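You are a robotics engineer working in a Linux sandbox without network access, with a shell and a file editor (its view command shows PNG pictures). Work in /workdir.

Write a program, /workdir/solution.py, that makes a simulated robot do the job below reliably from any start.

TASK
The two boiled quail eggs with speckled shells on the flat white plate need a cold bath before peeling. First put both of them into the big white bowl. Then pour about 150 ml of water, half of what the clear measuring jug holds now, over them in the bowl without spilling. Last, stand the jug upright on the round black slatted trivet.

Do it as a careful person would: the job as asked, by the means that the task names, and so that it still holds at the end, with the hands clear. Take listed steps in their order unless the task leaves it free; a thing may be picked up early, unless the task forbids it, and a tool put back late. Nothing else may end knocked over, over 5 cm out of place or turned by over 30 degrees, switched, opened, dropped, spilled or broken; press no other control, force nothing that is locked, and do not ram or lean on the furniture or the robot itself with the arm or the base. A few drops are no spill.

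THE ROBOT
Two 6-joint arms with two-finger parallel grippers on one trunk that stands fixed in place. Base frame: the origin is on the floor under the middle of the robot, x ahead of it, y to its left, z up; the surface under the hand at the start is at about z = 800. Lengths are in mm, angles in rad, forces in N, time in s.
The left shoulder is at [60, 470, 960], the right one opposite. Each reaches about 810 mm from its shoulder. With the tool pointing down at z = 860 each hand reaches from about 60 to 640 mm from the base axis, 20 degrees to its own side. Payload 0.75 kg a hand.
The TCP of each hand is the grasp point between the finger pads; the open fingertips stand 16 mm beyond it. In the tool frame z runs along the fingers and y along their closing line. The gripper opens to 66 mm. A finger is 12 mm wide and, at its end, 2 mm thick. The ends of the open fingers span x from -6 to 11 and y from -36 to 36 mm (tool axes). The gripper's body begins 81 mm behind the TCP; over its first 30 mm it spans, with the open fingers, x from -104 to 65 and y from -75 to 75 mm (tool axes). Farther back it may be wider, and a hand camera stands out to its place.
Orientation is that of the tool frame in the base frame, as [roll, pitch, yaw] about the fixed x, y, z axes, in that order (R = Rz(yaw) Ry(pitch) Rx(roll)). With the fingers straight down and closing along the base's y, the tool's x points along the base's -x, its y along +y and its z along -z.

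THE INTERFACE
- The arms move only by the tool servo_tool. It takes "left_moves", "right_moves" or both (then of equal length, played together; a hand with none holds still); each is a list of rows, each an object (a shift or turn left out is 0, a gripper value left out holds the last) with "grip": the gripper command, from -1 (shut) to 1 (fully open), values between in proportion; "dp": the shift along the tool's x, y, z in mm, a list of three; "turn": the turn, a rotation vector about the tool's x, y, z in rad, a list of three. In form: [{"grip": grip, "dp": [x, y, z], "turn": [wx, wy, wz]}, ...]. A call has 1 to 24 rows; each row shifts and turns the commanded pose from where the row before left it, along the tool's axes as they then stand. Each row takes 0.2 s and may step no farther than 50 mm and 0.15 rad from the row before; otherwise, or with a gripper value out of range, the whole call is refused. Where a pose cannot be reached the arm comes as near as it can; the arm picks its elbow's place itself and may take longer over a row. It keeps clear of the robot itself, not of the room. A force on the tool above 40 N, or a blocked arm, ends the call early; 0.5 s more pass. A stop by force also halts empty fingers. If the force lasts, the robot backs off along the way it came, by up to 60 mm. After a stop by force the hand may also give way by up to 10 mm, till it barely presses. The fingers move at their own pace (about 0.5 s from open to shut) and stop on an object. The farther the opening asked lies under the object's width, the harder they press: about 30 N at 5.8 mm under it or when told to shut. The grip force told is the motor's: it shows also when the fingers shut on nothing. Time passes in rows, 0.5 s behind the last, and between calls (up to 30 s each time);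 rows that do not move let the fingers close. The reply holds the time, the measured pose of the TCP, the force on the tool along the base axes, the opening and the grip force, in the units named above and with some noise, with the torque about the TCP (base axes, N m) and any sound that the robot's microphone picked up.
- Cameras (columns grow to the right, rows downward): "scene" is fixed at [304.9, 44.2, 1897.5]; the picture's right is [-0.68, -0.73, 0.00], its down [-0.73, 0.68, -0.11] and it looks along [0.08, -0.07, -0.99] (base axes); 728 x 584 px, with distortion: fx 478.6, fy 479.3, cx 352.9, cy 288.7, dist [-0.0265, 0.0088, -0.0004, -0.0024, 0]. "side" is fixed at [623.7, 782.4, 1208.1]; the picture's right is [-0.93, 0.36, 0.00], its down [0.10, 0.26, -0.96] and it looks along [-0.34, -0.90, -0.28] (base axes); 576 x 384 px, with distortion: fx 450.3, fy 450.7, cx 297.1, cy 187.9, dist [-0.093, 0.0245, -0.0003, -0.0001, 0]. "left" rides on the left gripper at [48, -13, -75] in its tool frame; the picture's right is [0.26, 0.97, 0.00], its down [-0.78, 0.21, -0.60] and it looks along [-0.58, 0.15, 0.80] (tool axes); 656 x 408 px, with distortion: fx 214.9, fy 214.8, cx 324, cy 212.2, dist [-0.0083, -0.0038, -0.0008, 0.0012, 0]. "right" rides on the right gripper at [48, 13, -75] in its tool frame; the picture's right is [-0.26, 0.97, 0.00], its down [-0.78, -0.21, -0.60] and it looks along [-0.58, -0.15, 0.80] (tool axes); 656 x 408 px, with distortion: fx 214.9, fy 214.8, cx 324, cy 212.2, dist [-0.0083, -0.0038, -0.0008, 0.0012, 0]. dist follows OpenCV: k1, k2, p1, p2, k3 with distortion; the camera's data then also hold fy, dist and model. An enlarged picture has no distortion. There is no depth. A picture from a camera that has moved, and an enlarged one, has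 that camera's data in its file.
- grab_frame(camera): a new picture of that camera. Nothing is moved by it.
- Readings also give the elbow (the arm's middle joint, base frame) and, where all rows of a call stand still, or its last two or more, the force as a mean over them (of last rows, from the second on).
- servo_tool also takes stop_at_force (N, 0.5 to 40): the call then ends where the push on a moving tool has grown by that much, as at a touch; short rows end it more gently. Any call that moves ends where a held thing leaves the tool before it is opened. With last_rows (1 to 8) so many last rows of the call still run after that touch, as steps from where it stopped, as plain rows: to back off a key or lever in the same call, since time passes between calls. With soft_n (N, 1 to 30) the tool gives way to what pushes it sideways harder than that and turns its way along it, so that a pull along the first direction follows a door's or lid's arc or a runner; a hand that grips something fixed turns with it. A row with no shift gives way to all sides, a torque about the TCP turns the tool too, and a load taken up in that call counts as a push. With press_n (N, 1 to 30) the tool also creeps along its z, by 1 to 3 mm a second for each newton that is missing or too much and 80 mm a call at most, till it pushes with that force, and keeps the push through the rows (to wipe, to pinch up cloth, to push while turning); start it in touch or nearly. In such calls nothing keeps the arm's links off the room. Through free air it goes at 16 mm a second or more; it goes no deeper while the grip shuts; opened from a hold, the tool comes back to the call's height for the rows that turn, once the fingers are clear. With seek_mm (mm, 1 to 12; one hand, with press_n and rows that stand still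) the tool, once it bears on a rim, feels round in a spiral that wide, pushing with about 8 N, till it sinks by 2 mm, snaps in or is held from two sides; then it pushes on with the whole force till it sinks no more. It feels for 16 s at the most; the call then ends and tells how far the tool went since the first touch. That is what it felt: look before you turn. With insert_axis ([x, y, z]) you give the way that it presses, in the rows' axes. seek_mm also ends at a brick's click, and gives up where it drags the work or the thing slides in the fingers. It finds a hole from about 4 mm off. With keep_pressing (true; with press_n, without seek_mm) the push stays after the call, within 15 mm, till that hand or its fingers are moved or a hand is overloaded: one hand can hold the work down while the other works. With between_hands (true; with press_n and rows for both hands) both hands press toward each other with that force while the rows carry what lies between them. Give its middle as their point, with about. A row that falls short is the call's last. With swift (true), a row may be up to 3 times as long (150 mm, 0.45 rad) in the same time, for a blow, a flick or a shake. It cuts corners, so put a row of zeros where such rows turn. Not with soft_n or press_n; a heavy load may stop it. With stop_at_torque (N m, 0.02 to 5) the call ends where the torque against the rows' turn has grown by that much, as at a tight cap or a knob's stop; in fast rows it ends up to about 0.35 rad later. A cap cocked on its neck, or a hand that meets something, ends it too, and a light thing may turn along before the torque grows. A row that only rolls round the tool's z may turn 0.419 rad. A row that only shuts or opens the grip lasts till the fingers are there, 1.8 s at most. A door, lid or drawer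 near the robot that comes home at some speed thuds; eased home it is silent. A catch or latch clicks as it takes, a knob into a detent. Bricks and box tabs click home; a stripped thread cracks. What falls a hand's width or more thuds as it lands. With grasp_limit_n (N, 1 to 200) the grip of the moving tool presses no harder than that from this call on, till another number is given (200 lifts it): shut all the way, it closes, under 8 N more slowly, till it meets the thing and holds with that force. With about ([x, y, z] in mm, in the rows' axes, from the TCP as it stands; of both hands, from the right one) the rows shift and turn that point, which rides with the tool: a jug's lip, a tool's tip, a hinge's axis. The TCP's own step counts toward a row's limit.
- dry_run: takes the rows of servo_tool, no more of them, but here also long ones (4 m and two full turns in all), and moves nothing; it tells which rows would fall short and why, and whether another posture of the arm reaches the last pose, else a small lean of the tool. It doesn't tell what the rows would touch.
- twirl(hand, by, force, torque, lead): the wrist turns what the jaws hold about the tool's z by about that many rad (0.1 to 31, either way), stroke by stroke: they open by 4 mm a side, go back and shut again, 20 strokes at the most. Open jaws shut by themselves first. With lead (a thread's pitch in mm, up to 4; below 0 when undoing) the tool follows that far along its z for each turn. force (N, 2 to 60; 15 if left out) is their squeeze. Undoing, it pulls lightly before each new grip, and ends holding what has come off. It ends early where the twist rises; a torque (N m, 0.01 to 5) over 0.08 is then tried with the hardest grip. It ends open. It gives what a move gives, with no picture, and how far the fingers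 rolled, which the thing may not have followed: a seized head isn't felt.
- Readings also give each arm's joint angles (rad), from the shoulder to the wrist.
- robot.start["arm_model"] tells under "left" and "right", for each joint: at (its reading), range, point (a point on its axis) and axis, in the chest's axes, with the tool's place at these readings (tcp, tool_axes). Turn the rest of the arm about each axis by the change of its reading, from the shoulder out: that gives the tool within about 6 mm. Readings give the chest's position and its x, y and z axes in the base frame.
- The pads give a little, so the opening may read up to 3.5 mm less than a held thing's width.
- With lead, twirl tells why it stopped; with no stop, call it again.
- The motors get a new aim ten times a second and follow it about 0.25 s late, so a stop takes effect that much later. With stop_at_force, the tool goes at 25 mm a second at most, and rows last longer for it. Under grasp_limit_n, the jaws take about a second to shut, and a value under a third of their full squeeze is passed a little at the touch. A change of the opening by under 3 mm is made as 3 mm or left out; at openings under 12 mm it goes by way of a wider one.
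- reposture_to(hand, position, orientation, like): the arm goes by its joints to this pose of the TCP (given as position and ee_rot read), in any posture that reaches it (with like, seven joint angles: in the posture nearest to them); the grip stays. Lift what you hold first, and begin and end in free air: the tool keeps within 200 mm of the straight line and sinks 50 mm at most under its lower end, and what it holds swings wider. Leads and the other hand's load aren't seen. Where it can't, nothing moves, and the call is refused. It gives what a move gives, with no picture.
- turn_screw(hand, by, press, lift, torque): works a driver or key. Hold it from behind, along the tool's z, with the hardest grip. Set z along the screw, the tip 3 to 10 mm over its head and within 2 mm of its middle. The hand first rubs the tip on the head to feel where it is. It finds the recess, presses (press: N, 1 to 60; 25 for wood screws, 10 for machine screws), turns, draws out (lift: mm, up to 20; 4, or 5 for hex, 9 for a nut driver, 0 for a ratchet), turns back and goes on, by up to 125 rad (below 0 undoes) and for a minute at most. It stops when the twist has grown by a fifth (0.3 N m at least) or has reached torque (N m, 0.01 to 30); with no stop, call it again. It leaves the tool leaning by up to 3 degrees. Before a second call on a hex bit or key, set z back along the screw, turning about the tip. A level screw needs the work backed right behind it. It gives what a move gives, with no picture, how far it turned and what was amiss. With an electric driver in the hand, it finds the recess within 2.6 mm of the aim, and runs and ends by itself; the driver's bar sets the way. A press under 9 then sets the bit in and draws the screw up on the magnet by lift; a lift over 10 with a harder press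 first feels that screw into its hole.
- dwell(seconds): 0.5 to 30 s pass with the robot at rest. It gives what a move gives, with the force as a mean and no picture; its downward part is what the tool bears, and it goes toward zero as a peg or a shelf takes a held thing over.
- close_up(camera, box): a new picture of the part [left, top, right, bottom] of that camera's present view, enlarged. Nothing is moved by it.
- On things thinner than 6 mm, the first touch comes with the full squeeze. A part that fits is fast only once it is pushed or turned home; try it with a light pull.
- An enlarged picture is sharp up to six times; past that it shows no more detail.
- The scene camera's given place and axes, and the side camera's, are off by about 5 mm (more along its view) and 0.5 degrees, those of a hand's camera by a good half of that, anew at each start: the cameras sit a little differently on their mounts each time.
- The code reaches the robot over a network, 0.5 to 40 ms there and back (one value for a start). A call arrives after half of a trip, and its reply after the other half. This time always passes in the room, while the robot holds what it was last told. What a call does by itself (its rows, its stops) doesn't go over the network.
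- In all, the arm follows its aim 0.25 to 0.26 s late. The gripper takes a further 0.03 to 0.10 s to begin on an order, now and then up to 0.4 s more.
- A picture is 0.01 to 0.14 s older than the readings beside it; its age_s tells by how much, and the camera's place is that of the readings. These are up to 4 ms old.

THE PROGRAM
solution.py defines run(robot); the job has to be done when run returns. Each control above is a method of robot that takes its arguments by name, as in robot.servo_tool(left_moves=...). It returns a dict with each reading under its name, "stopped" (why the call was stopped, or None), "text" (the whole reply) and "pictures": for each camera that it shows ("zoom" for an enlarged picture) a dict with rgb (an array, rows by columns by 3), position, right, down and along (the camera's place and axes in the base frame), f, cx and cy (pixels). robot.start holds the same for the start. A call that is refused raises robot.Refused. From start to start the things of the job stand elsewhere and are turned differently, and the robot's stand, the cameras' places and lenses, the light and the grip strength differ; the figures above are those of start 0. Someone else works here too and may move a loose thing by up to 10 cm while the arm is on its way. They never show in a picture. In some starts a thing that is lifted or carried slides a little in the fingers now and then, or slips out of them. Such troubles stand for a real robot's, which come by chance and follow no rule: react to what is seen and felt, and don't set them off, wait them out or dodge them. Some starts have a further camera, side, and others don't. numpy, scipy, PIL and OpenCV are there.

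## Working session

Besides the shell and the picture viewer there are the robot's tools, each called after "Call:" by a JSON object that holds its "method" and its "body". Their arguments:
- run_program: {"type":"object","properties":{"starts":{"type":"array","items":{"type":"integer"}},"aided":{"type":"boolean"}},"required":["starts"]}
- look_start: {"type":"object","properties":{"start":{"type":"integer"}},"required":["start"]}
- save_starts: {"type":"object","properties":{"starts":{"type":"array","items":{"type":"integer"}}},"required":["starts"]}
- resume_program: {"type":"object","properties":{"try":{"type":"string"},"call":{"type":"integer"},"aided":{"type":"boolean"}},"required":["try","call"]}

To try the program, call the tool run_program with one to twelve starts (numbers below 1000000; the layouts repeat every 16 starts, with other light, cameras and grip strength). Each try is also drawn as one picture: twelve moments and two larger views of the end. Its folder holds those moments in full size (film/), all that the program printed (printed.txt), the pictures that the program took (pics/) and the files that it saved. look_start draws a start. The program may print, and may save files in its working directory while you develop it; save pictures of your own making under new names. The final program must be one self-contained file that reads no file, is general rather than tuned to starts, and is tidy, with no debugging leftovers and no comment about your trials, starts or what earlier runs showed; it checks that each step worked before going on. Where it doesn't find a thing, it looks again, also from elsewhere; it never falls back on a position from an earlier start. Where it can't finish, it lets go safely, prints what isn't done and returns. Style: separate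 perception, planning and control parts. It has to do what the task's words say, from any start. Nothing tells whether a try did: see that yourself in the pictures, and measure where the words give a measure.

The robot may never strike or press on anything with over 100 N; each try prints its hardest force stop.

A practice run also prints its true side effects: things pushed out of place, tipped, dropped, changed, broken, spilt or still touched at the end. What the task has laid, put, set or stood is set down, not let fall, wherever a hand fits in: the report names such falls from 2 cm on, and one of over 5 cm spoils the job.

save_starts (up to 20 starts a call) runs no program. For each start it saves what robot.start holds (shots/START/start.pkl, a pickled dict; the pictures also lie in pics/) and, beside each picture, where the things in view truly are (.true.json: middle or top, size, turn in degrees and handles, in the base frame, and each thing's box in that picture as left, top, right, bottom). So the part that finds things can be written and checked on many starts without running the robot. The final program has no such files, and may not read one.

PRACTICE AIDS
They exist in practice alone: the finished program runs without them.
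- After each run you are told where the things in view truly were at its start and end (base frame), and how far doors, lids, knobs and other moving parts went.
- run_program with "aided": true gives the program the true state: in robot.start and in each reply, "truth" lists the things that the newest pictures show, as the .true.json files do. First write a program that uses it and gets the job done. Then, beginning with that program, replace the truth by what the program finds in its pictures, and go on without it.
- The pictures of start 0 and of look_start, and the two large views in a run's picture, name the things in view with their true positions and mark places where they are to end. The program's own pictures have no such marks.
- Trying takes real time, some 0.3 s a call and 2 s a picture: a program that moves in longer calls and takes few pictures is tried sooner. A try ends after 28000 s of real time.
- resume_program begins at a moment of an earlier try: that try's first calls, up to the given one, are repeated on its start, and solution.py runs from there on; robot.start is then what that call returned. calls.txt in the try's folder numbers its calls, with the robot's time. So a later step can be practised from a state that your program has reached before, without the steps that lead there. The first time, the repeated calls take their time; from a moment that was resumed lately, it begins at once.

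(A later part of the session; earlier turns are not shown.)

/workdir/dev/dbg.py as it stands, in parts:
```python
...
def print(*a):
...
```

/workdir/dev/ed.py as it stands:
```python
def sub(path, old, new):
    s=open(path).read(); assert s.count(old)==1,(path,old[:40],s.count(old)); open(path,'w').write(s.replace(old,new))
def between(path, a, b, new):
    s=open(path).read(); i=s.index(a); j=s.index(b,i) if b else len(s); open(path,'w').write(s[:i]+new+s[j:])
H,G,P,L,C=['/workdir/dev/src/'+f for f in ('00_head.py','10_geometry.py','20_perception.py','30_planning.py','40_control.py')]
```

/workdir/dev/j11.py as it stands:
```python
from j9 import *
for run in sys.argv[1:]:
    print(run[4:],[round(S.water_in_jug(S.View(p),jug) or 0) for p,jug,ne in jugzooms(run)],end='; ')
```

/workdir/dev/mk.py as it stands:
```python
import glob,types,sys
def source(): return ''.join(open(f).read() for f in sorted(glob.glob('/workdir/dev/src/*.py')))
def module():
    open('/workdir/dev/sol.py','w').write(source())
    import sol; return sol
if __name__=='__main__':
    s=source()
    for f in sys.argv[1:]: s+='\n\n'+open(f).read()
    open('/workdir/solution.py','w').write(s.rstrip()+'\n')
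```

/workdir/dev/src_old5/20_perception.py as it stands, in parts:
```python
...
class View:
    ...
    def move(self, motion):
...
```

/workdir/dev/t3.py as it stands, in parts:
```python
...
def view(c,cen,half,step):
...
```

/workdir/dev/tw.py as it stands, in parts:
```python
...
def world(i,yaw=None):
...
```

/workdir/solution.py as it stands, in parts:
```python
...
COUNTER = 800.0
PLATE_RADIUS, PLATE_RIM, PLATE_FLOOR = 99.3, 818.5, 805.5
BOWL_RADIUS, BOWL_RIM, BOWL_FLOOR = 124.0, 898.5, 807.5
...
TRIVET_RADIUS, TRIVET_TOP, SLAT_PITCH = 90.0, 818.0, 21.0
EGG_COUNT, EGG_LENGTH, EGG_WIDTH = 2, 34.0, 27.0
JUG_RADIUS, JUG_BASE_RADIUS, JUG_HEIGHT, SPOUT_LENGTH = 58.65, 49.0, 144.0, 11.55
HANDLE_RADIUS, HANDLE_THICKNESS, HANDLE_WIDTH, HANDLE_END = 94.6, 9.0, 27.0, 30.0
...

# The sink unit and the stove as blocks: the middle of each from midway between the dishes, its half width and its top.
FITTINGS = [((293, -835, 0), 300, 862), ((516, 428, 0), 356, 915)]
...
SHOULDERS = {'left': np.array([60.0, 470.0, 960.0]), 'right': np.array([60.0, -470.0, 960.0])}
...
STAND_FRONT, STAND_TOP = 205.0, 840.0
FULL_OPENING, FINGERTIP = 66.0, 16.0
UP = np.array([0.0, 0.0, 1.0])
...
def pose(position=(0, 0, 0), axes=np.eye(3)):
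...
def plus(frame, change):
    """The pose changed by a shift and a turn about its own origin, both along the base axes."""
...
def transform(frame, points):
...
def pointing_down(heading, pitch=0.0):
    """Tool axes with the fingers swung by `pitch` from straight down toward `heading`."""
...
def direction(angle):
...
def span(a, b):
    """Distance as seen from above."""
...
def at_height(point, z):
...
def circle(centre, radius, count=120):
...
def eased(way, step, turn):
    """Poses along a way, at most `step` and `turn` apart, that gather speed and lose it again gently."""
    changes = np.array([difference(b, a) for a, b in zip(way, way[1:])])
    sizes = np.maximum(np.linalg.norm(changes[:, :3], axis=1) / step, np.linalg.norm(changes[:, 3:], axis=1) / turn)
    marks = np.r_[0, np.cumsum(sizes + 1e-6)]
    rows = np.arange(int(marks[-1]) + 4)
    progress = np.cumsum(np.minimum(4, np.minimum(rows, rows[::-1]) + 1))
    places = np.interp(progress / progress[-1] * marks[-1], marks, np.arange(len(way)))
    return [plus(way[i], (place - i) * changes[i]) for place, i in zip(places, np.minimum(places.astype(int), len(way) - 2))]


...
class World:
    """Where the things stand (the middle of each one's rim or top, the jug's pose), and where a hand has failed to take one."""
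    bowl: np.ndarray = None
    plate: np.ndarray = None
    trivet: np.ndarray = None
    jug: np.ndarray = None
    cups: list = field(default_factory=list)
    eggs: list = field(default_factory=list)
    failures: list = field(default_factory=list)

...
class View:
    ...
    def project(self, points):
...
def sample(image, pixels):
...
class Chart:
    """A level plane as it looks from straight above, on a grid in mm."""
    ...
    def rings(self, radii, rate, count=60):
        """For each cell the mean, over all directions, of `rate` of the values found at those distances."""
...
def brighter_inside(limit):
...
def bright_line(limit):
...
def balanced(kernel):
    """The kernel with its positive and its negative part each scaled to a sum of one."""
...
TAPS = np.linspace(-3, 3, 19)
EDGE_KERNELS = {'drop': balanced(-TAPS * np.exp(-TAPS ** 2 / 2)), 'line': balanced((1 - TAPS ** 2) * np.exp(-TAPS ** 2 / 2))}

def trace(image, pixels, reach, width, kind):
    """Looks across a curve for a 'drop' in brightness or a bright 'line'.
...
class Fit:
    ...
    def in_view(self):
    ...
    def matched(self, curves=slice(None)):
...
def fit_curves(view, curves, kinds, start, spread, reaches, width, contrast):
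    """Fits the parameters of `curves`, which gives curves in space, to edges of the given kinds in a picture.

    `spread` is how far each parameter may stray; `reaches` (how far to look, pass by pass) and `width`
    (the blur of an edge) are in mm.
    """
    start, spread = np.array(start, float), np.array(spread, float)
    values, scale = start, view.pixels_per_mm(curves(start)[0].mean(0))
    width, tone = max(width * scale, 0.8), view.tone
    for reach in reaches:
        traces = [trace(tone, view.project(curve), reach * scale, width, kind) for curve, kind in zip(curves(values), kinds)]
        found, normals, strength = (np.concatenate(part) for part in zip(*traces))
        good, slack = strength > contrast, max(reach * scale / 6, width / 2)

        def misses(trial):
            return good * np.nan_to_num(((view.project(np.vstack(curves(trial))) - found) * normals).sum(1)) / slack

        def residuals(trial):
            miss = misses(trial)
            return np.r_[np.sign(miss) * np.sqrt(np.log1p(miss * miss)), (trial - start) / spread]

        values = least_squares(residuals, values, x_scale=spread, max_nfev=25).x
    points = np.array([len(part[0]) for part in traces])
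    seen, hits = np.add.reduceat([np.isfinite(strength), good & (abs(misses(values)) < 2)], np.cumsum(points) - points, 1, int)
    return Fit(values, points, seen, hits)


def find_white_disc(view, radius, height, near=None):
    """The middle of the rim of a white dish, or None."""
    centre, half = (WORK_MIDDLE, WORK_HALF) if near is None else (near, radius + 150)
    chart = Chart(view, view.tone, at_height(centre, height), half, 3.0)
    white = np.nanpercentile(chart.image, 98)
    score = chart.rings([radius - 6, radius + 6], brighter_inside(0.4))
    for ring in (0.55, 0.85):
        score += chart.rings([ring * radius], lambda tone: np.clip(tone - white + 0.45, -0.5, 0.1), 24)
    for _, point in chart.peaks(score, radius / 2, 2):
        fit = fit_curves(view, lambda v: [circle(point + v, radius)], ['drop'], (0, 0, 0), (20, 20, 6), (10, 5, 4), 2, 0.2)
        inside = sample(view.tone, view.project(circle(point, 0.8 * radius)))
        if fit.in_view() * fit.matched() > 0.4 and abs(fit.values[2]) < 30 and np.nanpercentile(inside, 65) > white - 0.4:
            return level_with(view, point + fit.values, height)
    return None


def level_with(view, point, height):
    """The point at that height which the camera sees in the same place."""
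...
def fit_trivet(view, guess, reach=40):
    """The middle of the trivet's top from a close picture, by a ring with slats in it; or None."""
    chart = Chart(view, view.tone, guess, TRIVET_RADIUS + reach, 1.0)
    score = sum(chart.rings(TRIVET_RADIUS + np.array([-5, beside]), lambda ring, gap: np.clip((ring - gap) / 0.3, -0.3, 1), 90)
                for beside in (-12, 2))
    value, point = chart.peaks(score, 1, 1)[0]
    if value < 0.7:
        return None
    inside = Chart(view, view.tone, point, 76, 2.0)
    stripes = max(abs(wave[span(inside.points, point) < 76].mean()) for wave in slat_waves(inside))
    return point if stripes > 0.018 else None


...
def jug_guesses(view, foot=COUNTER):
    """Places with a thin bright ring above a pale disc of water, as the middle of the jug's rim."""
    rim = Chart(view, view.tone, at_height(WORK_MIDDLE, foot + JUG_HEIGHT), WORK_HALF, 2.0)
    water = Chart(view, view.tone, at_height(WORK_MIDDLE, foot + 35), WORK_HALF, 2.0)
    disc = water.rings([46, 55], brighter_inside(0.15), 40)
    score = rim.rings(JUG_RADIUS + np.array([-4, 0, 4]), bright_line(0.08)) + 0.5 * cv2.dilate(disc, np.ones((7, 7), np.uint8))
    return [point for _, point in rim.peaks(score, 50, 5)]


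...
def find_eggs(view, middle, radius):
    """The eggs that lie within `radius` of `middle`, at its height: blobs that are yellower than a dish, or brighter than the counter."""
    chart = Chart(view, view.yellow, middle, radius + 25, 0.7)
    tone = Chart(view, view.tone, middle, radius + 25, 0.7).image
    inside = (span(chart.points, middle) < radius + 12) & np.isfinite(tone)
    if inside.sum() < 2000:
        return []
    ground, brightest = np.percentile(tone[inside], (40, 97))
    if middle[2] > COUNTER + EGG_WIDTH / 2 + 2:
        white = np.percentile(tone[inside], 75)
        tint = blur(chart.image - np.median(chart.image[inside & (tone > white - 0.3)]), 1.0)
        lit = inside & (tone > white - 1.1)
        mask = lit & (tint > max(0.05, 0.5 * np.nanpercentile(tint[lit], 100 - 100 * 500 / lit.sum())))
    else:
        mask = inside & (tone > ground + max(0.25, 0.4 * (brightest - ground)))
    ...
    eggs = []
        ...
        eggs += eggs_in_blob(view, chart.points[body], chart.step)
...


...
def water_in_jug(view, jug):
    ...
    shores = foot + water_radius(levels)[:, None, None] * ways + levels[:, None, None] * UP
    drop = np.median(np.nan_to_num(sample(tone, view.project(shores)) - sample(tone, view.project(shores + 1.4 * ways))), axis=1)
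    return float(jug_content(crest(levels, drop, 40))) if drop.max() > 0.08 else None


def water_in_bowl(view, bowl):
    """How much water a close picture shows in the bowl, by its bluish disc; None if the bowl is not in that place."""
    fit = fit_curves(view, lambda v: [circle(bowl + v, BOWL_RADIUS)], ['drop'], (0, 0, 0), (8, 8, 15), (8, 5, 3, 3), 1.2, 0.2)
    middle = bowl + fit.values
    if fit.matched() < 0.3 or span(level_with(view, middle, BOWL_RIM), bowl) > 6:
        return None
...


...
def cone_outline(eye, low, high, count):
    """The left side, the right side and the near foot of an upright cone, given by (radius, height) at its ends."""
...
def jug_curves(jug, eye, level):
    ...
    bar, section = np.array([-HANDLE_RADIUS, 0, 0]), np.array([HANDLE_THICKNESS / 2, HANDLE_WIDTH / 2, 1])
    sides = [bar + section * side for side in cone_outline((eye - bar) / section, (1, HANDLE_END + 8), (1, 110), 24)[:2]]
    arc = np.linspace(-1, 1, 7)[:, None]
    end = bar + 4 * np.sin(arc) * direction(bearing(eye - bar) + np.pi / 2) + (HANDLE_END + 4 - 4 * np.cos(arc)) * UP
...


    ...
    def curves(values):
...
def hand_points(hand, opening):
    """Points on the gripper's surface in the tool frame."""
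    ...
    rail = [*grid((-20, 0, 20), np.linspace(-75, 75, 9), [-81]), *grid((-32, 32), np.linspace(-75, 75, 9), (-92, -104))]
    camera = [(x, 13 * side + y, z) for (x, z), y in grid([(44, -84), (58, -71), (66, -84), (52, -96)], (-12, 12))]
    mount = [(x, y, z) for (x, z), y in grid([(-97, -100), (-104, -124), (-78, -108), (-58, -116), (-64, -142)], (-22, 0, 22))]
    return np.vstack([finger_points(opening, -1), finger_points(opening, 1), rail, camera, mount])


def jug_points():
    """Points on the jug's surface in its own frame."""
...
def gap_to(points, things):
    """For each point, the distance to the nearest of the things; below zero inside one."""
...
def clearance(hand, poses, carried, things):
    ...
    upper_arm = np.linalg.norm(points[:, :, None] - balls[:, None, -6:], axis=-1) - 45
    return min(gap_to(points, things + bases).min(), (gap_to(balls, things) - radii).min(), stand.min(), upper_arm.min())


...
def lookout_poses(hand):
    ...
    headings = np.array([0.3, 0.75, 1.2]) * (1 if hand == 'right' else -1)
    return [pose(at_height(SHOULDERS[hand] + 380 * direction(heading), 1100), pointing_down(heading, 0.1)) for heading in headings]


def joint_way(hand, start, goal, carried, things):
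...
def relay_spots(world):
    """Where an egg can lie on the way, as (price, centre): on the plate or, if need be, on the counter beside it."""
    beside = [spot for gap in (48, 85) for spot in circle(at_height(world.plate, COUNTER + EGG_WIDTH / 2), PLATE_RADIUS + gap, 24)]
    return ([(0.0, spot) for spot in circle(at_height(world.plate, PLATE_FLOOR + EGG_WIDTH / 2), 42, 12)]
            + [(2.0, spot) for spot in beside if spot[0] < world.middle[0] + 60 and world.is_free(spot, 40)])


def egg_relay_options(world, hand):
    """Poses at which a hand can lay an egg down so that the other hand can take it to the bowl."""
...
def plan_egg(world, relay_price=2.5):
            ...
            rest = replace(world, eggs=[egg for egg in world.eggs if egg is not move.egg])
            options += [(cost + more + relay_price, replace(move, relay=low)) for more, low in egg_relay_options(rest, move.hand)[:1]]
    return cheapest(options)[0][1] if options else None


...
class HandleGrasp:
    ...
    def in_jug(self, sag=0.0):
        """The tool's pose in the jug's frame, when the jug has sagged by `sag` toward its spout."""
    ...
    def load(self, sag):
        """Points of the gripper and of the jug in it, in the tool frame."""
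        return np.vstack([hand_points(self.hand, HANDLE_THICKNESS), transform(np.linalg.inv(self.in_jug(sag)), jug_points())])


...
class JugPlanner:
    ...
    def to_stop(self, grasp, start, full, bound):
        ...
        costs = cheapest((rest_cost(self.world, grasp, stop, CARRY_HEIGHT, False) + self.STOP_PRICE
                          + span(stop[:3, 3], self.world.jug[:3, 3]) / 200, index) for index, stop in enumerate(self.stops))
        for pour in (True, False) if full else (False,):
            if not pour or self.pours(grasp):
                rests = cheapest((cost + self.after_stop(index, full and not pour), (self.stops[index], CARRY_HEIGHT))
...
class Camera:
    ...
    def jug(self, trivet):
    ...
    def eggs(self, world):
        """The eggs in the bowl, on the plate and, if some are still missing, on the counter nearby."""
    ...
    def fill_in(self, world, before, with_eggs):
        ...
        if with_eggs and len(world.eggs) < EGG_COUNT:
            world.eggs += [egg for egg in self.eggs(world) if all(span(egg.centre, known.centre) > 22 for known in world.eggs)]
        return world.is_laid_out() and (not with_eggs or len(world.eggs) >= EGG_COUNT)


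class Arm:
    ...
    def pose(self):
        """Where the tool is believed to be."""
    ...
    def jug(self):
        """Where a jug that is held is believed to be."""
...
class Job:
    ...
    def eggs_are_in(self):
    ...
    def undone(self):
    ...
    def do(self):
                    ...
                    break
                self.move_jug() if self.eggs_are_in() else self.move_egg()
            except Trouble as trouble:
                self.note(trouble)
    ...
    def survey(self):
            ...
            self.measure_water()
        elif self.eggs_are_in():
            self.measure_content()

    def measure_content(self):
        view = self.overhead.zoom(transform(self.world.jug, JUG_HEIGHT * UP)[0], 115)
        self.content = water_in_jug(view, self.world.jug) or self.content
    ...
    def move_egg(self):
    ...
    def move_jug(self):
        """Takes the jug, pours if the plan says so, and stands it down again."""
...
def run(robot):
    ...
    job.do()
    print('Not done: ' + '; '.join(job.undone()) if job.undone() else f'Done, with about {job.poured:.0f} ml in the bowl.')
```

```bash
cd /workdir/dev; cp -r src src_old7; cat > e1.py <<'EOF'
from ed import *
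sub(H,"FULL_OPENING, FINGERTIP = 66.0, 16.0","FULL_OPENING = 66.0")
sub(H,"# The sink unit and the stove as blocks: the middle of each from midway between the dishes, its half width and its top.",
      "# The sink unit and the stove as blocks: (middle, from midway between the dishes; half width; top).")
sub(G,"    return [plus(way[i], (place - i) * changes[i]) for place, i in zip(places, np.minimum(places.astype(int), len(way) - 2))]",
      "    stretches = np.minimum(places.astype(int), len(way) - 2)\n    return [plus(way[i], (place - i) * changes[i]) for place, i in zip(places, stretches)]")
sub(G,'''    """Where the things stand (the middle of each one's rim or top, the jug's pose), and where a hand has failed to take one."""''',
      '''    """The middle of each thing's rim or top, the jug's pose, and the poses at which a hand has failed to take hold."""''')
sub(P,"EDGE_KERNELS = {'drop': balanced(-TAPS * np.exp(-TAPS ** 2 / 2)), 'line': balanced((1 - TAPS ** 2) * np.exp(-TAPS ** 2 / 2))}",
      "BELL = np.exp(-TAPS ** 2 / 2)\nEDGE_KERNELS = {'drop': balanced(-TAPS * BELL), 'line': balanced((1 - TAPS ** 2) * BELL)}")
sub(P,"        traces = [trace(tone, view.project(curve), reach * scale, width, kind) for curve, kind in zip(curves(values), kinds)]",
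      "        traces = [trace(tone, view.project(curve), reach * scale, width, kind)\n                  for curve, kind in zip(curves(values), kinds)]")
sub(P,"    seen, hits = np.add.reduceat([np.isfinite(strength), good & (abs(misses(values)) < 2)], np.cumsum(points) - points, 1, int)",
      "    on_edge = good & (abs(misses(values)) < 2)\n    seen, hits = np.add.reduceat([np.isfinite(strength), on_edge], np.cumsum(points) - points, 1, int)")
sub(P,"""        fit = fit_curves(view, lambda v: [circle(point + v, radius)], ['drop'], (0, 0, 0), (20, 20, 6), (10, 5, 4), 2, 0.2)
        inside = sample(view.tone, view.project(circle(point, 0.8 * radius)))
        if fit.in_view() * fit.matched() > 0.4 and abs(fit.values[2]) < 30 and np.nanpercentile(inside, 65) > white - 0.4:
            return level_with(view, point + fit.values, height)
""","""        fit = fit_curves(view, lambda v: [circle(point + v, radius)], ['drop'],
                         (0, 0, 0), (20, 20, 6), (10, 5, 4), 2, 0.2)
        has_rim = fit.in_view() * fit.matched() > 0.4 and abs(fit.values[2]) < 30
        inside = sample(view.tone, view.project(circle(point, 0.8 * radius)))
        if has_rim and np.nanpercentile(inside, 65) > white - 0.4:
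            return level_with(view, point + fit.values, height)
""")
sub(P,"""    chart = Chart(view, view.tone, guess, TRIVET_RADIUS + reach, 1.0)
    score = sum(chart.rings(TRIVET_RADIUS + np.array([-5, beside]), lambda ring, gap: np.clip((ring - gap) / 0.3, -0.3, 1), 90)
                for beside in (-12, 2))
""","""    def stands_out(ring, gap):
        return np.clip((ring - gap) / 0.3, -0.3, 1)

    chart = Chart(view, view.tone, guess, TRIVET_RADIUS + reach, 1.0)
    score = sum(chart.rings(TRIVET_RADIUS + np.array([-5, beside]), stands_out, 90) for beside in (-12, 2))
""")
sub(P,"""    disc = water.rings([46, 55], brighter_inside(0.15), 40)
    score = rim.rings(JUG_RADIUS + np.array([-4, 0, 4]), bright_line(0.08)) + 0.5 * cv2.dilate(disc, np.ones((7, 7), np.uint8))
""","""    disc = cv2.dilate(water.rings([46, 55], brighter_inside(0.15), 40), np.ones((7, 7), np.uint8))
    score = rim.rings(JUG_RADIUS + np.array([-4, 0, 4]), bright_line(0.08)) + 0.5 * disc
""")
sub(P,'''    """The eggs that lie within `radius` of `middle`, at its height: blobs that are yellower than a dish, or brighter than the counter."""''',
'''    """The eggs within `radius` of `middle`, at its height: blobs yellower than a dish or brighter than the counter."""''')
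sub(P,"""    drop = np.median(np.nan_to_num(sample(tone, view.project(shores)) - sample(tone, view.project(shores + 1.4 * ways))), axis=1)
""","""    wet, dry = (sample(tone, view.project(shores + beyond * ways)) for beyond in (0.0, 1.4))
    drop = np.median(np.nan_to_num(wet - dry), axis=1)
""")
sub(P,"""    fit = fit_curves(view, lambda v: [circle(bowl + v, BOWL_RADIUS)], ['drop'], (0, 0, 0), (8, 8, 15), (8, 5, 3, 3), 1.2, 0.2)
""","""    fit = fit_curves(view, lambda v: [circle(bowl + v, BOWL_RADIUS)], ['drop'],
                     (0, 0, 0), (8, 8, 15), (8, 5, 3, 3), 1.2, 0.2)
""")
sub(P,"""    sides = [bar + section * side for side in cone_outline((eye - bar) / section, (1, HANDLE_END + 8), (1, 110), 24)[:2]]
""","""    outline = cone_outline((eye - bar) / section, (1, HANDLE_END + 8), (1, 110), 24)
    sides = [bar + section * side for side in outline[:2]]
""")
sub(L,"""    camera = [(x, 13 * side + y, z) for (x, z), y in grid([(44, -84), (58, -71), (66, -84), (52, -96)], (-12, 12))]
    mount = [(x, y, z) for (x, z), y in grid([(-97, -100), (-104, -124), (-78, -108), (-58, -116), (-64, -142)], (-22, 0, 22))]
""","""    camera = [(x, 13 * side + y, z) for x, z in ((44, -84), (58, -71), (66, -84), (52, -96)) for y in (-12, 12)]
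    mount = [(x, y, z) for x, z in ((-97, -100), (-104, -124), (-78, -108), (-58, -116), (-64, -142))
             for y in (-22, 0, 22)]
""")
sub(L,"""    return min(gap_to(points, things + bases).min(), (gap_to(balls, things) - radii).min(), stand.min(), upper_arm.min())
""","""    return min(gaps.min() for gaps in (gap_to(points, things + bases), gap_to(balls, things) - radii, stand, upper_arm))
""")
sub(L,"""    return [pose(at_height(SHOULDERS[hand] + 380 * direction(heading), 1100), pointing_down(heading, 0.1)) for heading in headings]
""","""    return [pose(at_height(SHOULDERS[hand] + 380 * direction(heading), 1100), pointing_down(heading, 0.1))
            for heading in headings]
""")
sub(L,"""    beside = [spot for gap in (48, 85) for spot in circle(at_height(world.plate, COUNTER + EGG_WIDTH / 2), PLATE_RADIUS + gap, 24)]
""","""    under = at_height(world.plate, COUNTER + EGG_WIDTH / 2)
    beside = [spot for gap in (48, 85) for spot in circle(under, PLATE_RADIUS + gap, 24)]
""")
sub(L,"""            options += [(cost + more + relay_price, replace(move, relay=low)) for more, low in egg_relay_options(rest, move.hand)[:1]]
""","""            options += [(cost + more + relay_price, replace(move, relay=low))
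                        for more, low in egg_relay_options(rest, move.hand)[:1]]
""")
sub(L,"""        return np.vstack([hand_points(self.hand, HANDLE_THICKNESS), transform(np.linalg.inv(self.in_jug(sag)), jug_points())])
""","""        jug = transform(np.linalg.inv(self.in_jug(sag)), jug_points())
        return np.vstack([hand_points(self.hand, HANDLE_THICKNESS), jug])
""")
sub(L,"""                          + span(stop[:3, 3], self.world.jug[:3, 3]) / 200, index) for index, stop in enumerate(self.stops))
""","""                          + span(stop[:3, 3], self.world.jug[:3, 3]) / 200, index)
                         for index, stop in enumerate(self.stops))
""")
sub(C,"""            world.eggs += [egg for egg in self.eggs(world) if all(span(egg.centre, known.centre) > 22 for known in world.eggs)]
""","""            world.eggs += [egg for egg in self.eggs(world)
                           if all(span(egg.centre, known.centre) > 22 for known in world.eggs)]
""")
sub(C,"""    print('Not done: ' + '; '.join(job.undone()) if job.undone() else f'Done, with about {job.poured:.0f} ml in the bowl.')
""","""    if job.undone():
        print(f'Not done: {"; ".join(job.undone())}.')
    else:
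        print(f'Done, with about {job.poured:.0f} of {job.content:.0f} ml in the bowl.')
""")
sub(C,"""                self.move_jug() if self.eggs_are_in() else self.move_egg()
""","""                if self.eggs_are_in():
                    self.move_jug()
                else:
                    self.move_egg()
""")
EOF
python e1.py; python mk.py; awk 'length>120' ../solution.py; python fake.py 7 4,latebowl,eggslip,jugslip '7,nobowl!' 2>&1 | grep -v "let go\|FAULT"; python -c "import mk; mk.module()"; python j11.py 031_start1{00,01,07}; cat w3.py; python w3.py 031_start100 031_start106 2>&1 | tail -3
```

```text
== 7 {}
Done, with about 152 of 300 ml in the bowl.
   calls 119 pics 64 water 152 held [False, False] 4 s
== 4 {'latebowl': 1, 'eggslip': 1, 'jugslip': 1}
Looking again, because the egg is not in the fingers.
Looking again, because the bowl has been moved.
Looking again, because the jug has slipped out.
Done, with about 152 of 300 ml in the bowl.
   calls 153 pics 82 water 152 held [False, False] 8 s
== 7 {'nobowl': 'always'}
Looking again, because the dish is not under the hand.
Looking again, because the dish is not under the hand.
Looking again, because the dish is not under the hand.
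Looking again, because the dish is not under the hand.
Looking again, because the dish is not under the hand.
Looking again, because the dish is not under the hand.
Not done: the eggs are not both in the bowl; the water is not poured; the jug is not on the trivet.
   calls 52 pics 30 water 0 held [False, False] 3 s
start100 [312, 310, 311, 194]; start101 [302, 302, 302, 169, 157]; start107 [268, 268, 268, 133]; from w2 import *
import sys
for run in sys.argv[1:]:
    print(run,' '.join(f"{water_in_bowl(v,b) or 0:.0f}" for k,v,b in waters(run)))
031_start100 0 0 0 0 0 0 0 0 0 0 52 53 55 67 128 136 148 150 151
031_start106 0 0 0 0 0 0 0 0 0 0 0 49 49 80 87 104 109 118 127 133 137 139 142 145 146 146 147
```

```bash
cd /workdir/dev; python mk.py dbg.py
```

```text
(no output)
```

Call:
{"method": "run_program", "body": {"starts": [208,209,210,211,224,225,226,227,216,218,221,213]}}

```text
start 208: the program ran to its end; ended at 247 s after 182 calls; force stops 0; side effects: none; picture: runs/034_start208/film.png
truly, at the start (base frame, mm): quail egg middle [441.0, 195.0, 819.0], turned -128.0 degrees; serving bowl middle [363.0, -56.0, 850.0], turned 1.0 degrees; quail egg middle [364.0, 260.0, 819.0], turned 88.0 degrees; measuring jug middle [290.0, -310.0, 872.0], turned -90.0 degrees; trivet middle [651.0, -71.0, 809.0], turned -152.0 degrees; side plate middle [380.0, 200.0, 810.0], turned -90.0 degrees; cup of peas middle [530.0, -340.0, 838.0], turned -90.0 degrees; right burner knob middle [539.0, 332.0, 851.0], turned to 0.0 degrees (shut 0.0, open 160.0)
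truly, at the end (base frame, mm): quail egg middle [367.0, -35.0, 821.0], turned -50.0 degrees; serving bowl middle [363.0, -56.0, 850.0], turned 1.0 degrees; quail egg middle [376.0, -75.0, 821.0], turned -84.0 degrees; measuring jug middle [645.0, -58.0, 890.0], turned 159.0 degrees; trivet middle [651.0, -71.0, 809.0], turned -152.0 degrees
truly, parts that move: right burner knob turns from 0 (shut) to 160 (open) degrees: 0 at the start, 0 to 0 on the way, 0 at the end; top counter unit drawer slides from 0 (shut) to 475 (open) mm: 0 at the start, 0 to 0 on the way, 0 at the end; second counter unit drawer slides from 0 (shut) to 475 (open) mm: 0 at the start, 0 to 0 on the way, 0 at the end; dial turns from 0 (shut) to 355 (open) degrees: 0 at the start, 0 to 0 on the way, 0 at the end
Done, with about 150 of 309 ml in the bowl.

start 209: the program ran to its end; ended at 309 s after 213 calls; force stops 0; side effects: none; picture: runs/034_start209/film.png
truly, at the start (base frame, mm): quail egg middle [402.0, 376.0, 819.0], turned -61.0 degrees; serving bowl middle [370.0, 160.0, 850.0], turned -90.0 degrees; quail egg middle [340.0, 392.0, 819.0], turned -142.0 degrees; measuring jug middle [359.0, -106.0, 872.0], turned 118.0 degrees; trivet middle [616.0, 128.0, 809.0], turned -1.0 degrees; side plate middle [380.0, 400.0, 810.0], turned -90.0 degrees; right burner knob middle [539.0, 532.0, 851.0], turned to 0.0 degrees (shut 0.0, open 160.0)
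truly, at the end (base frame, mm): quail egg middle [390.0, 183.0, 821.0], turned 137.0 degrees; serving bowl middle [370.0, 160.0, 850.0], turned -90.0 degrees; quail egg middle [358.0, 143.0, 821.0], turned -45.0 degrees; measuring jug middle [596.0, 143.0, 890.0], turned -101.0 degrees; trivet middle [616.0, 128.0, 809.0], turned -1.0 degrees
truly, parts that move: right burner knob turns from 0 (shut) to 160 (open) degrees: 0 at the start, 0 to 0 on the way, 0 at the end; top counter unit drawer slides from 0 (shut) to 475 (open) mm: 0 at the start, 0 to 0 on the way, 0 at the end; second counter unit drawer slides from 0 (shut) to 475 (open) mm: 0 at the start, 0 to 0 on the way, 0 at the end; dial turns from 0 (shut) to 355 (open) degrees: 0 at the start, 0 to 0 on the way, 0 at the end
Done, with about 146 of 290 ml in the bowl.

start 210: the program ran to its end; ended at 224 s after 170 calls; force stops 0; side effects: none; picture: runs/034_start210/film.png
truly, at the start (base frame, mm): quail egg middle [407.0, 80.0, 819.0], turned 60.0 degrees; serving bowl middle [370.0, -140.0, 850.0], turned -90.0 degrees; quail egg middle [343.0, 127.0, 819.0], turned -122.0 degrees; measuring jug middle [338.0, -384.0, 872.0], turned -104.0 degrees; trivet middle [638.0, -173.0, 809.0], turned -49.0 degrees; left burner knob middle [539.0, 600.0, 851.0], turned to 0.0 degrees (shut 0.0, open 160.0); cup of peas middle [530.0, -440.0, 838.0], turned -90.0 degrees; right burner knob middle [539.0, 232.0, 851.0], turned to 0.0 degrees (shut 0.0, open 160.0)
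truly, at the end (base frame, mm): quail egg middle [348.0, -138.0, 821.0], turned 18.0 degrees; serving bowl middle [370.0, -140.0, 850.0], turned -90.0 degrees; quail egg middle [382.0, -145.0, 821.0], turned -138.0 degrees; measuring jug middle [623.0, -168.0, 890.0], turned -177.0 degrees; trivet middle [638.0, -173.0, 809.0], turned -49.0 degrees
truly, parts that move: left burner knob turns from 0 (shut) to 160 (open) degrees: 0 at the start, 0 to 0 on the way, 0 at the end; right burner knob turns from 0 (shut) to 160 (open) degrees: 0 at the start, 0 to 0 on the way, 0 at the end; top counter unit drawer slides from 0 (shut) to 475 (open) mm: 0 at the start, 0 to 0 on the way, 0 at the end; second counter unit drawer slides from 0 (shut) to 475 (open) mm: 0 at the start, 0 to 0 on the way, 0 at the end; dial turns from 0 (shut) to 355 (open) degrees: 0 at the start, 0 to 0 on the way, 0 at the end
Done, with about 153 of 300 ml in the bowl.

start 211: the program ran to its end; ended at 214 s after 171 calls; force stops 0; side effects: none; picture: runs/034_start211/film.png
truly, at the start (base frame, mm): quail egg middle [486.0, 242.0, 819.0], turned -40.0 degrees; serving bowl middle [420.0, 10.0, 850.0], turned -90.0 degrees; quail egg middle [390.0, 213.0, 819.0], turned 86.0 degrees; measuring jug middle [396.0, -295.0, 872.0], turned 46.0 degrees; trivet middle [674.0, -79.0, 809.0], turned 8.0 degrees; left burner knob middle [590.0, 750.0, 851.0], turned to 0.0 degrees (shut 0.0, open 160.0)
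truly, at the end (base frame, mm): quail egg middle [407.0, 29.0, 821.0], turned -53.0 degrees; serving bowl middle [420.0, 10.0, 850.0], turned -90.0 degrees; quail egg middle [435.0, -12.0, 821.0], turned 125.0 degrees; measuring jug middle [657.0, -80.0, 890.0], turned 169.0 degrees; trivet middle [674.0, -79.0, 809.0], turned 8.0 degrees
truly, parts that move: left burner knob turns from 0 (shut) to 160 (open) degrees: 0 at the start, 0 to 0 on the way, 0 at the end; right burner knob turns from 0 (shut) to 160 (open) degrees: 0 at the start, 0 to 0 on the way, 0 at the end; top counter unit drawer slides from 0 (shut) to 475 (open) mm: 0 at the start, 0 to 0 on the way, 0 at the end; second counter unit drawer slides from 0 (shut) to 475 (open) mm: 0 at the start, 0 to 0 on the way, 0 at the end; dial turns from 0 (shut) to 355 (open) degrees: 0 at the start, 0 to 0 on the way, 0 at the end
Done, with about 150 of 301 ml in the bowl.

start 224: the program ran to its end; ended at 237 s after 179 calls; force stops 0; side effects: none; picture: runs/034_start224/film.png
truly, at the start (base frame, mm): quail egg middle [441.0, 195.0, 819.0], turned -128.0 degrees; serving bowl middle [363.0, -56.0, 850.0], turned 1.0 degrees; quail egg middle [364.0, 260.0, 819.0], turned 88.0 degrees; measuring jug middle [290.0, -310.0, 872.0], turned -90.0 degrees; trivet middle [651.0, -71.0, 809.0], turned -152.0 degrees; side plate middle [380.0, 200.0, 810.0], turned -90.0 degrees; cup of peas middle [530.0, -340.0, 838.0], turned -90.0 degrees
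truly, at the end (base frame, mm): quail egg middle [351.0, -35.0, 821.0], turned -44.0 degrees; serving bowl middle [363.0, -56.0, 850.0], turned 1.0 degrees; quail egg middle [379.0, -81.0, 821.0], turned -76.0 degrees; measuring jug middle [642.0, -94.0, 890.0], turned 163.0 degrees; trivet middle [651.0, -71.0, 809.0], turned -152.0 degrees
truly, parts that move: right burner knob turns from 0 (shut) to 160 (open) degrees: 0 at the start, 0 to 0 on the way, 0 at the end; top counter unit drawer slides from 0 (shut) to 475 (open) mm: 0 at the start, 0 to 0 on the way, 0 at the end; second counter unit drawer slides from 0 (shut) to 475 (open) mm: 0 at the start, 0 to 0 on the way, 0 at the end; dial turns from 0 (shut) to 355 (open) degrees: 0 at the start, 0 to 0 on the way, 0 at the end
Done, with about 150 of 311 ml in the bowl.

start 225: the program ran to its end; ended at 177 s after 119 calls; force stops 0; side effects: none; picture: runs/034_start225/film.png
truly, at the start (base frame, mm): quail egg middle [402.0, 376.0, 819.0], turned -61.0 degrees; serving bowl middle [370.0, 160.0, 850.0], turned -90.0 degrees; quail egg middle [340.0, 392.0, 819.0], turned -142.0 degrees; measuring jug middle [359.0, -106.0, 872.0], turned 118.0 degrees; trivet middle [616.0, 128.0, 809.0], turned -1.0 degrees; side plate middle [380.0, 400.0, 810.0], turned -90.0 degrees; right burner knob middle [539.0, 532.0, 851.0], turned to 0.0 degrees (shut 0.0, open 160.0)
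truly, at the end (base frame, mm): quail egg middle [357.0, 148.0, 821.0], turned 135.0 degrees; serving bowl middle [370.0, 160.0, 850.0], turned -90.0 degrees; quail egg middle [375.0, 181.0, 821.0], turned -72.0 degrees; measuring jug middle [356.0, -47.0, 872.0], turned 98.0 degrees; trivet middle [616.0, 128.0, 809.0], turned -1.0 degrees
truly, parts that move: right burner knob turns from 0 (shut) to 160 (open) degrees: 0 at the start, 0 to 0 on the way, 0 at the end; top counter unit drawer slides from 0 (shut) to 475 (open) mm: 0 at the start, 0 to 0 on the way, 0 at the end; second counter unit drawer slides from 0 (shut) to 475 (open) mm: 0 at the start, 0 to 0 on the way, 0 at the end
Looking again, because the right arm was stopped.
Looking again, because the jug cannot be reached or brought to its place.
Looking again, because the jug cannot be reached or brought to its place.
Looking again, because the jug cannot be reached or brought to its place.
Looking again, because the jug cannot be reached or brought to its place.
Looking again, because the jug cannot be reached or brought to its place.
Not done: the water is not poured; the jug is not on the trivet.

start 226: the program ran to its end; ended at 223 s after 173 calls; force stops 0; side effects: none; picture: runs/034_start226/film.png
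truly, at the start (base frame, mm): quail egg middle [407.0, 80.0, 819.0], turned 60.0 degrees; serving bowl middle [370.0, -140.0, 850.0], turned -90.0 degrees; quail egg middle [343.0, 127.0, 819.0], turned -122.0 degrees; measuring jug middle [338.0, -384.0, 872.0], turned -104.0 degrees; trivet middle [638.0, -173.0, 809.0], turned -49.0 degrees; side plate middle [380.0, 100.0, 810.0], turned -90.0 degrees; cup of peas middle [530.0, -440.0, 838.0], turned -90.0 degrees; right burner knob middle [539.0, 232.0, 851.0], turned to 0.0 degrees (shut 0.0, open 160.0)
truly, at the end (base frame, mm): quail egg middle [360.0, -116.0, 821.0], turned 54.0 degrees; serving bowl middle [370.0, -140.0, 850.0], turned -90.0 degrees; quail egg middle [384.0, -163.0, 821.0], turned -134.0 degrees; measuring jug middle [624.0, -173.0, 890.0], turned -177.0 degrees; trivet middle [638.0, -173.0, 809.0], turned -49.0 degrees
truly, parts that move: right burner knob turns from 0 (shut) to 160 (open) degrees: 0 at the start, 0 to 0 on the way, 0 at the end; top counter unit drawer slides from 0 (shut) to 475 (open) mm: 0 at the start, 0 to 0 on the way, 0 at the end; second counter unit drawer slides from 0 (shut) to 475 (open) mm: 0 at the start, 0 to 0 on the way, 0 at the end; dial turns from 0 (shut) to 355 (open) degrees: 0 at the start, 0 to 0 on the way, 0 at the end
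Done, with about 148 of 303 ml in the bowl.

start 227: the program ran to its end; ended at 212 s after 165 calls; force stops 0; side effects: none; picture: runs/034_start227/film.png
truly, at the start (base frame, mm): quail egg middle [486.0, 242.0, 819.0], turned -40.0 degrees; serving bowl middle [420.0, 10.0, 850.0], turned -90.0 degrees; quail egg middle [390.0, 213.0, 819.0], turned 86.0 degrees; measuring jug middle [396.0, -295.0, 872.0], turned 46.0 degrees; trivet middle [674.0, -79.0, 809.0], turned 8.0 degrees; side plate middle [430.0, 250.0, 810.0], turned -90.0 degrees
truly, at the end (base frame, mm): quail egg middle [404.0, 26.0, 821.0], turned -48.0 degrees; serving bowl middle [420.0, 10.0, 850.0], turned -90.0 degrees; quail egg middle [434.0, -13.0, 821.0], turned 125.0 degrees; measuring jug middle [660.0, -68.0, 890.0], turned 168.0 degrees; trivet middle [674.0, -79.0, 809.0], turned 8.0 degrees
truly, parts that move: right burner knob turns from 0 (shut) to 160 (open) degrees: 0 at the start, 0 to 0 on the way, 0 at the end; top counter unit drawer slides from 0 (shut) to 475 (open) mm: 0 at the start, 0 to 0 on the way, 0 at the end; second counter unit drawer slides from 0 (shut) to 475 (open) mm: 0 at the start, 0 to 0 on the way, 0 at the end; dial turns from 0 (shut) to 355 (open) degrees: 0 at the start, 0 to 0 on the way, 0 at the end
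Done, with about 158 of 299 ml in the bowl.

start 216: the program ran to its end; ended at 313 s after 232 calls; force stops 0; side effects: none; picture: runs/034_start216/film.png
truly, at the start (base frame, mm): quail egg middle [422.0, 126.0, 819.0], turned -100.0 degrees; serving bowl middle [370.0, -140.0, 850.0], turned -90.0 degrees; quail egg middle [372.0, 114.0, 819.0], turned -139.0 degrees; measuring jug middle [337.0, -433.0, 872.0], turned -20.0 degrees; trivet middle [692.0, -216.0, 809.0], turned -4.0 degrees; left burner knob middle [539.0, 600.0, 851.0], turned to 0.0 degrees (shut 0.0, open 160.0); skimmer middle [735.0, 513.0, 1042.0], turned -121.0 degrees; right burner knob middle [539.0, 232.0, 851.0], turned to 0.0 degrees (shut 0.0, open 160.0); cup of peas middle [530.0, -440.0, 838.0], turned -90.0 degrees; aluminium pot middle [765.0, 600.0, 984.0], turned -90.0 degrees; gas stove middle [736.0, 410.0, 855.0], turned -90.0 degrees; top counter unit drawer middle [460.0, 405.0, 684.0], slid to 0.0 (shut 0.0, open 475.0); quail egg middle [794.0, 577.0, 979.0], turned -166.0 degrees; quail egg middle [776.0, 648.0, 985.0], turned 58.0 degrees; quail egg middle [785.0, 620.0, 975.0], turned -61.0 degrees; burner cap middle [765.0, 600.0, 908.0], turned -90.0 degrees
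truly, at the end (base frame, mm): quail egg middle [362.0, -122.0, 821.0], turned -116.0 degrees; serving bowl middle [370.0, -140.0, 850.0], turned -90.0 degrees; quail egg middle [380.0, -165.0, 821.0], turned -157.0 degrees; measuring jug middle [685.0, -208.0, 890.0], turned 148.0 degrees; trivet middle [692.0, -216.0, 809.0], turned -4.0 degrees
truly, parts that move: left burner knob turns from 0 (shut) to 160 (open) degrees: 0 at the start, 0 to 0 on the way, 0 at the end; right burner knob turns from 0 (shut) to 160 (open) degrees: 0 at the start, 0 to 0 on the way, 0 at the end; top counter unit drawer slides from 0 (shut) to 475 (open) mm: 0 at the start, 0 to 0 on the way, 0 at the end; second counter unit drawer slides from 0 (shut) to 475 (open) mm: 0 at the start, 0 to 0 on the way, 0 at the end; dial turns from 0 (shut) to 355 (open) degrees: 0 at the start, 0 to 0 on the way, 0 at the end
Looking again, because the jug is not to be seen where it was.
Done, with about 153 of 299 ml in the bowl.

start 218: the program ran to its end; ended at 274 s after 192 calls; force stops 0; side effects: none; picture: runs/034_start218/film.png
truly, at the start (base frame, mm): quail egg middle [363.0, 50.0, 819.0], turned -19.0 degrees; serving bowl middle [370.0, -140.0, 850.0], turned -90.0 degrees; quail egg middle [381.0, 140.0, 819.0], turned 51.0 degrees; measuring jug middle [370.0, -455.0, 872.0], turned -91.0 degrees; trivet middle [694.0, -188.0, 809.0], turned -65.0 degrees; side plate middle [380.0, 100.0, 810.0], turned -90.0 degrees; right burner knob middle [539.0, 232.0, 851.0], turned to 0.0 degrees (shut 0.0, open 160.0)
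truly, at the end (base frame, mm): quail egg middle [375.0, -152.0, 821.0], turned 36.0 degrees; serving bowl middle [370.0, -140.0, 850.0], turned -90.0 degrees; quail egg middle [346.0, -122.0, 821.0], turned 38.0 degrees; measuring jug middle [706.0, -195.0, 890.0], turned -62.0 degrees; trivet middle [694.0, -188.0, 809.0], turned -65.0 degrees
truly, parts that move: right burner knob turns from 0 (shut) to 160 (open) degrees: 0 at the start, 0 to 0 on the way, 0 at the end; top counter unit drawer slides from 0 (shut) to 475 (open) mm: 0 at the start, 0 to 0 on the way, 0 at the end; second counter unit drawer slides from 0 (shut) to 475 (open) mm: 0 at the start, 0 to 0 on the way, 0 at the end; dial turns from 0 (shut) to 355 (open) degrees: 0 at the start, 0 to 0 on the way, 0 at the end
Looking again, because the jug is not to be seen where it was.
Done, with about 155 of 308 ml in the bowl.

start 221: the program ran to its end; ended at 183 s after 118 calls; force stops 0; side effects: none; picture: runs/034_start221/film.png
truly, at the start (base frame, mm): quail egg middle [434.0, 427.0, 819.0], turned 1.0 degrees; serving bowl middle [370.0, 150.0, 850.0], turned -178.0 degrees; quail egg middle [377.0, 384.0, 819.0], turned 136.0 degrees; measuring jug middle [352.0, -144.0, 872.0], turned 77.0 degrees; trivet middle [692.0, 124.0, 809.0], turned -33.0 degrees; side plate middle [380.0, 400.0, 810.0], turned -90.0 degrees
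truly, at the end (base frame, mm): quail egg middle [424.0, 428.0, 819.0], turned -7.0 degrees; serving bowl middle [370.0, 150.0, 850.0], turned -178.0 degrees; quail egg middle [354.0, 135.0, 821.0], turned -46.0 degrees; measuring jug middle [352.0, -144.0, 872.0], turned 77.0 degrees; trivet middle [692.0, 124.0, 809.0], turned -33.0 degrees
truly, parts that move: right burner knob turns from 0 (shut) to 160 (open) degrees: 0 at the start, 0 to 0 on the way, 0 at the end; top counter unit drawer slides from 0 (shut) to 475 (open) mm: 0 at the start, 0 to 0 on the way, 0 at the end; second counter unit drawer slides from 0 (shut) to 475 (open) mm: 0 at the start, 0 to 0 on the way, 0 at the end
Looking again, because the dish is not under the hand.
Looking again, because the dish is not under the hand.
Looking again, because the dish is not under the hand.
Looking again, because the dish is not under the hand.
Looking again, because the dish is not under the hand.
Looking again, because the dish is not under the hand.
Not done: the eggs are not both in the bowl; the water is not poured; the jug is not on the trivet.

start 213: the program ran to its end; ended at 329 s after 226 calls; force stops 0; side effects: none; picture: runs/034_start213/film.png
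truly, at the start (base frame, mm): quail egg middle [428.0, 355.0, 819.0], turned -76.0 degrees; serving bowl middle [370.0, 110.0, 850.0], turned -90.0 degrees; quail egg middle [358.0, 334.0, 819.0], turned 119.0 degrees; measuring jug middle [370.0, -164.0, 872.0], turned -13.0 degrees; trivet middle [659.0, 102.0, 809.0], turned 96.0 degrees; side plate middle [380.0, 350.0, 810.0], turned -90.0 degrees; right burner knob middle [539.0, 482.0, 851.0], turned to 0.0 degrees (shut 0.0, open 160.0)
truly, at the end (base frame, mm): quail egg middle [393.0, 102.0, 821.0], turned 159.0 degrees; serving bowl middle [370.0, 110.0, 850.0], turned -90.0 degrees; quail egg middle [352.0, 94.0, 821.0], turned -46.0 degrees; measuring jug middle [649.0, 95.0, 890.0], turned -178.0 degrees; trivet middle [659.0, 102.0, 809.0], turned 95.0 degrees
truly, parts that move: right burner knob turns from 0 (shut) to 160 (open) degrees: 0 at the start, 0 to 0 on the way, 0 at the end; top counter unit drawer slides from 0 (shut) to 475 (open) mm: 0 at the start, 0 to 0 on the way, 0 at the end; second counter unit drawer slides from 0 (shut) to 475 (open) mm: 0 at the start, 0 to 0 on the way, 0 at the end; dial turns from 0 (shut) to 355 (open) degrees: 0 at the start, 0 to 0 on the way, 0 at the end
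Done, with about 151 of 296 ml in the bowl.
```

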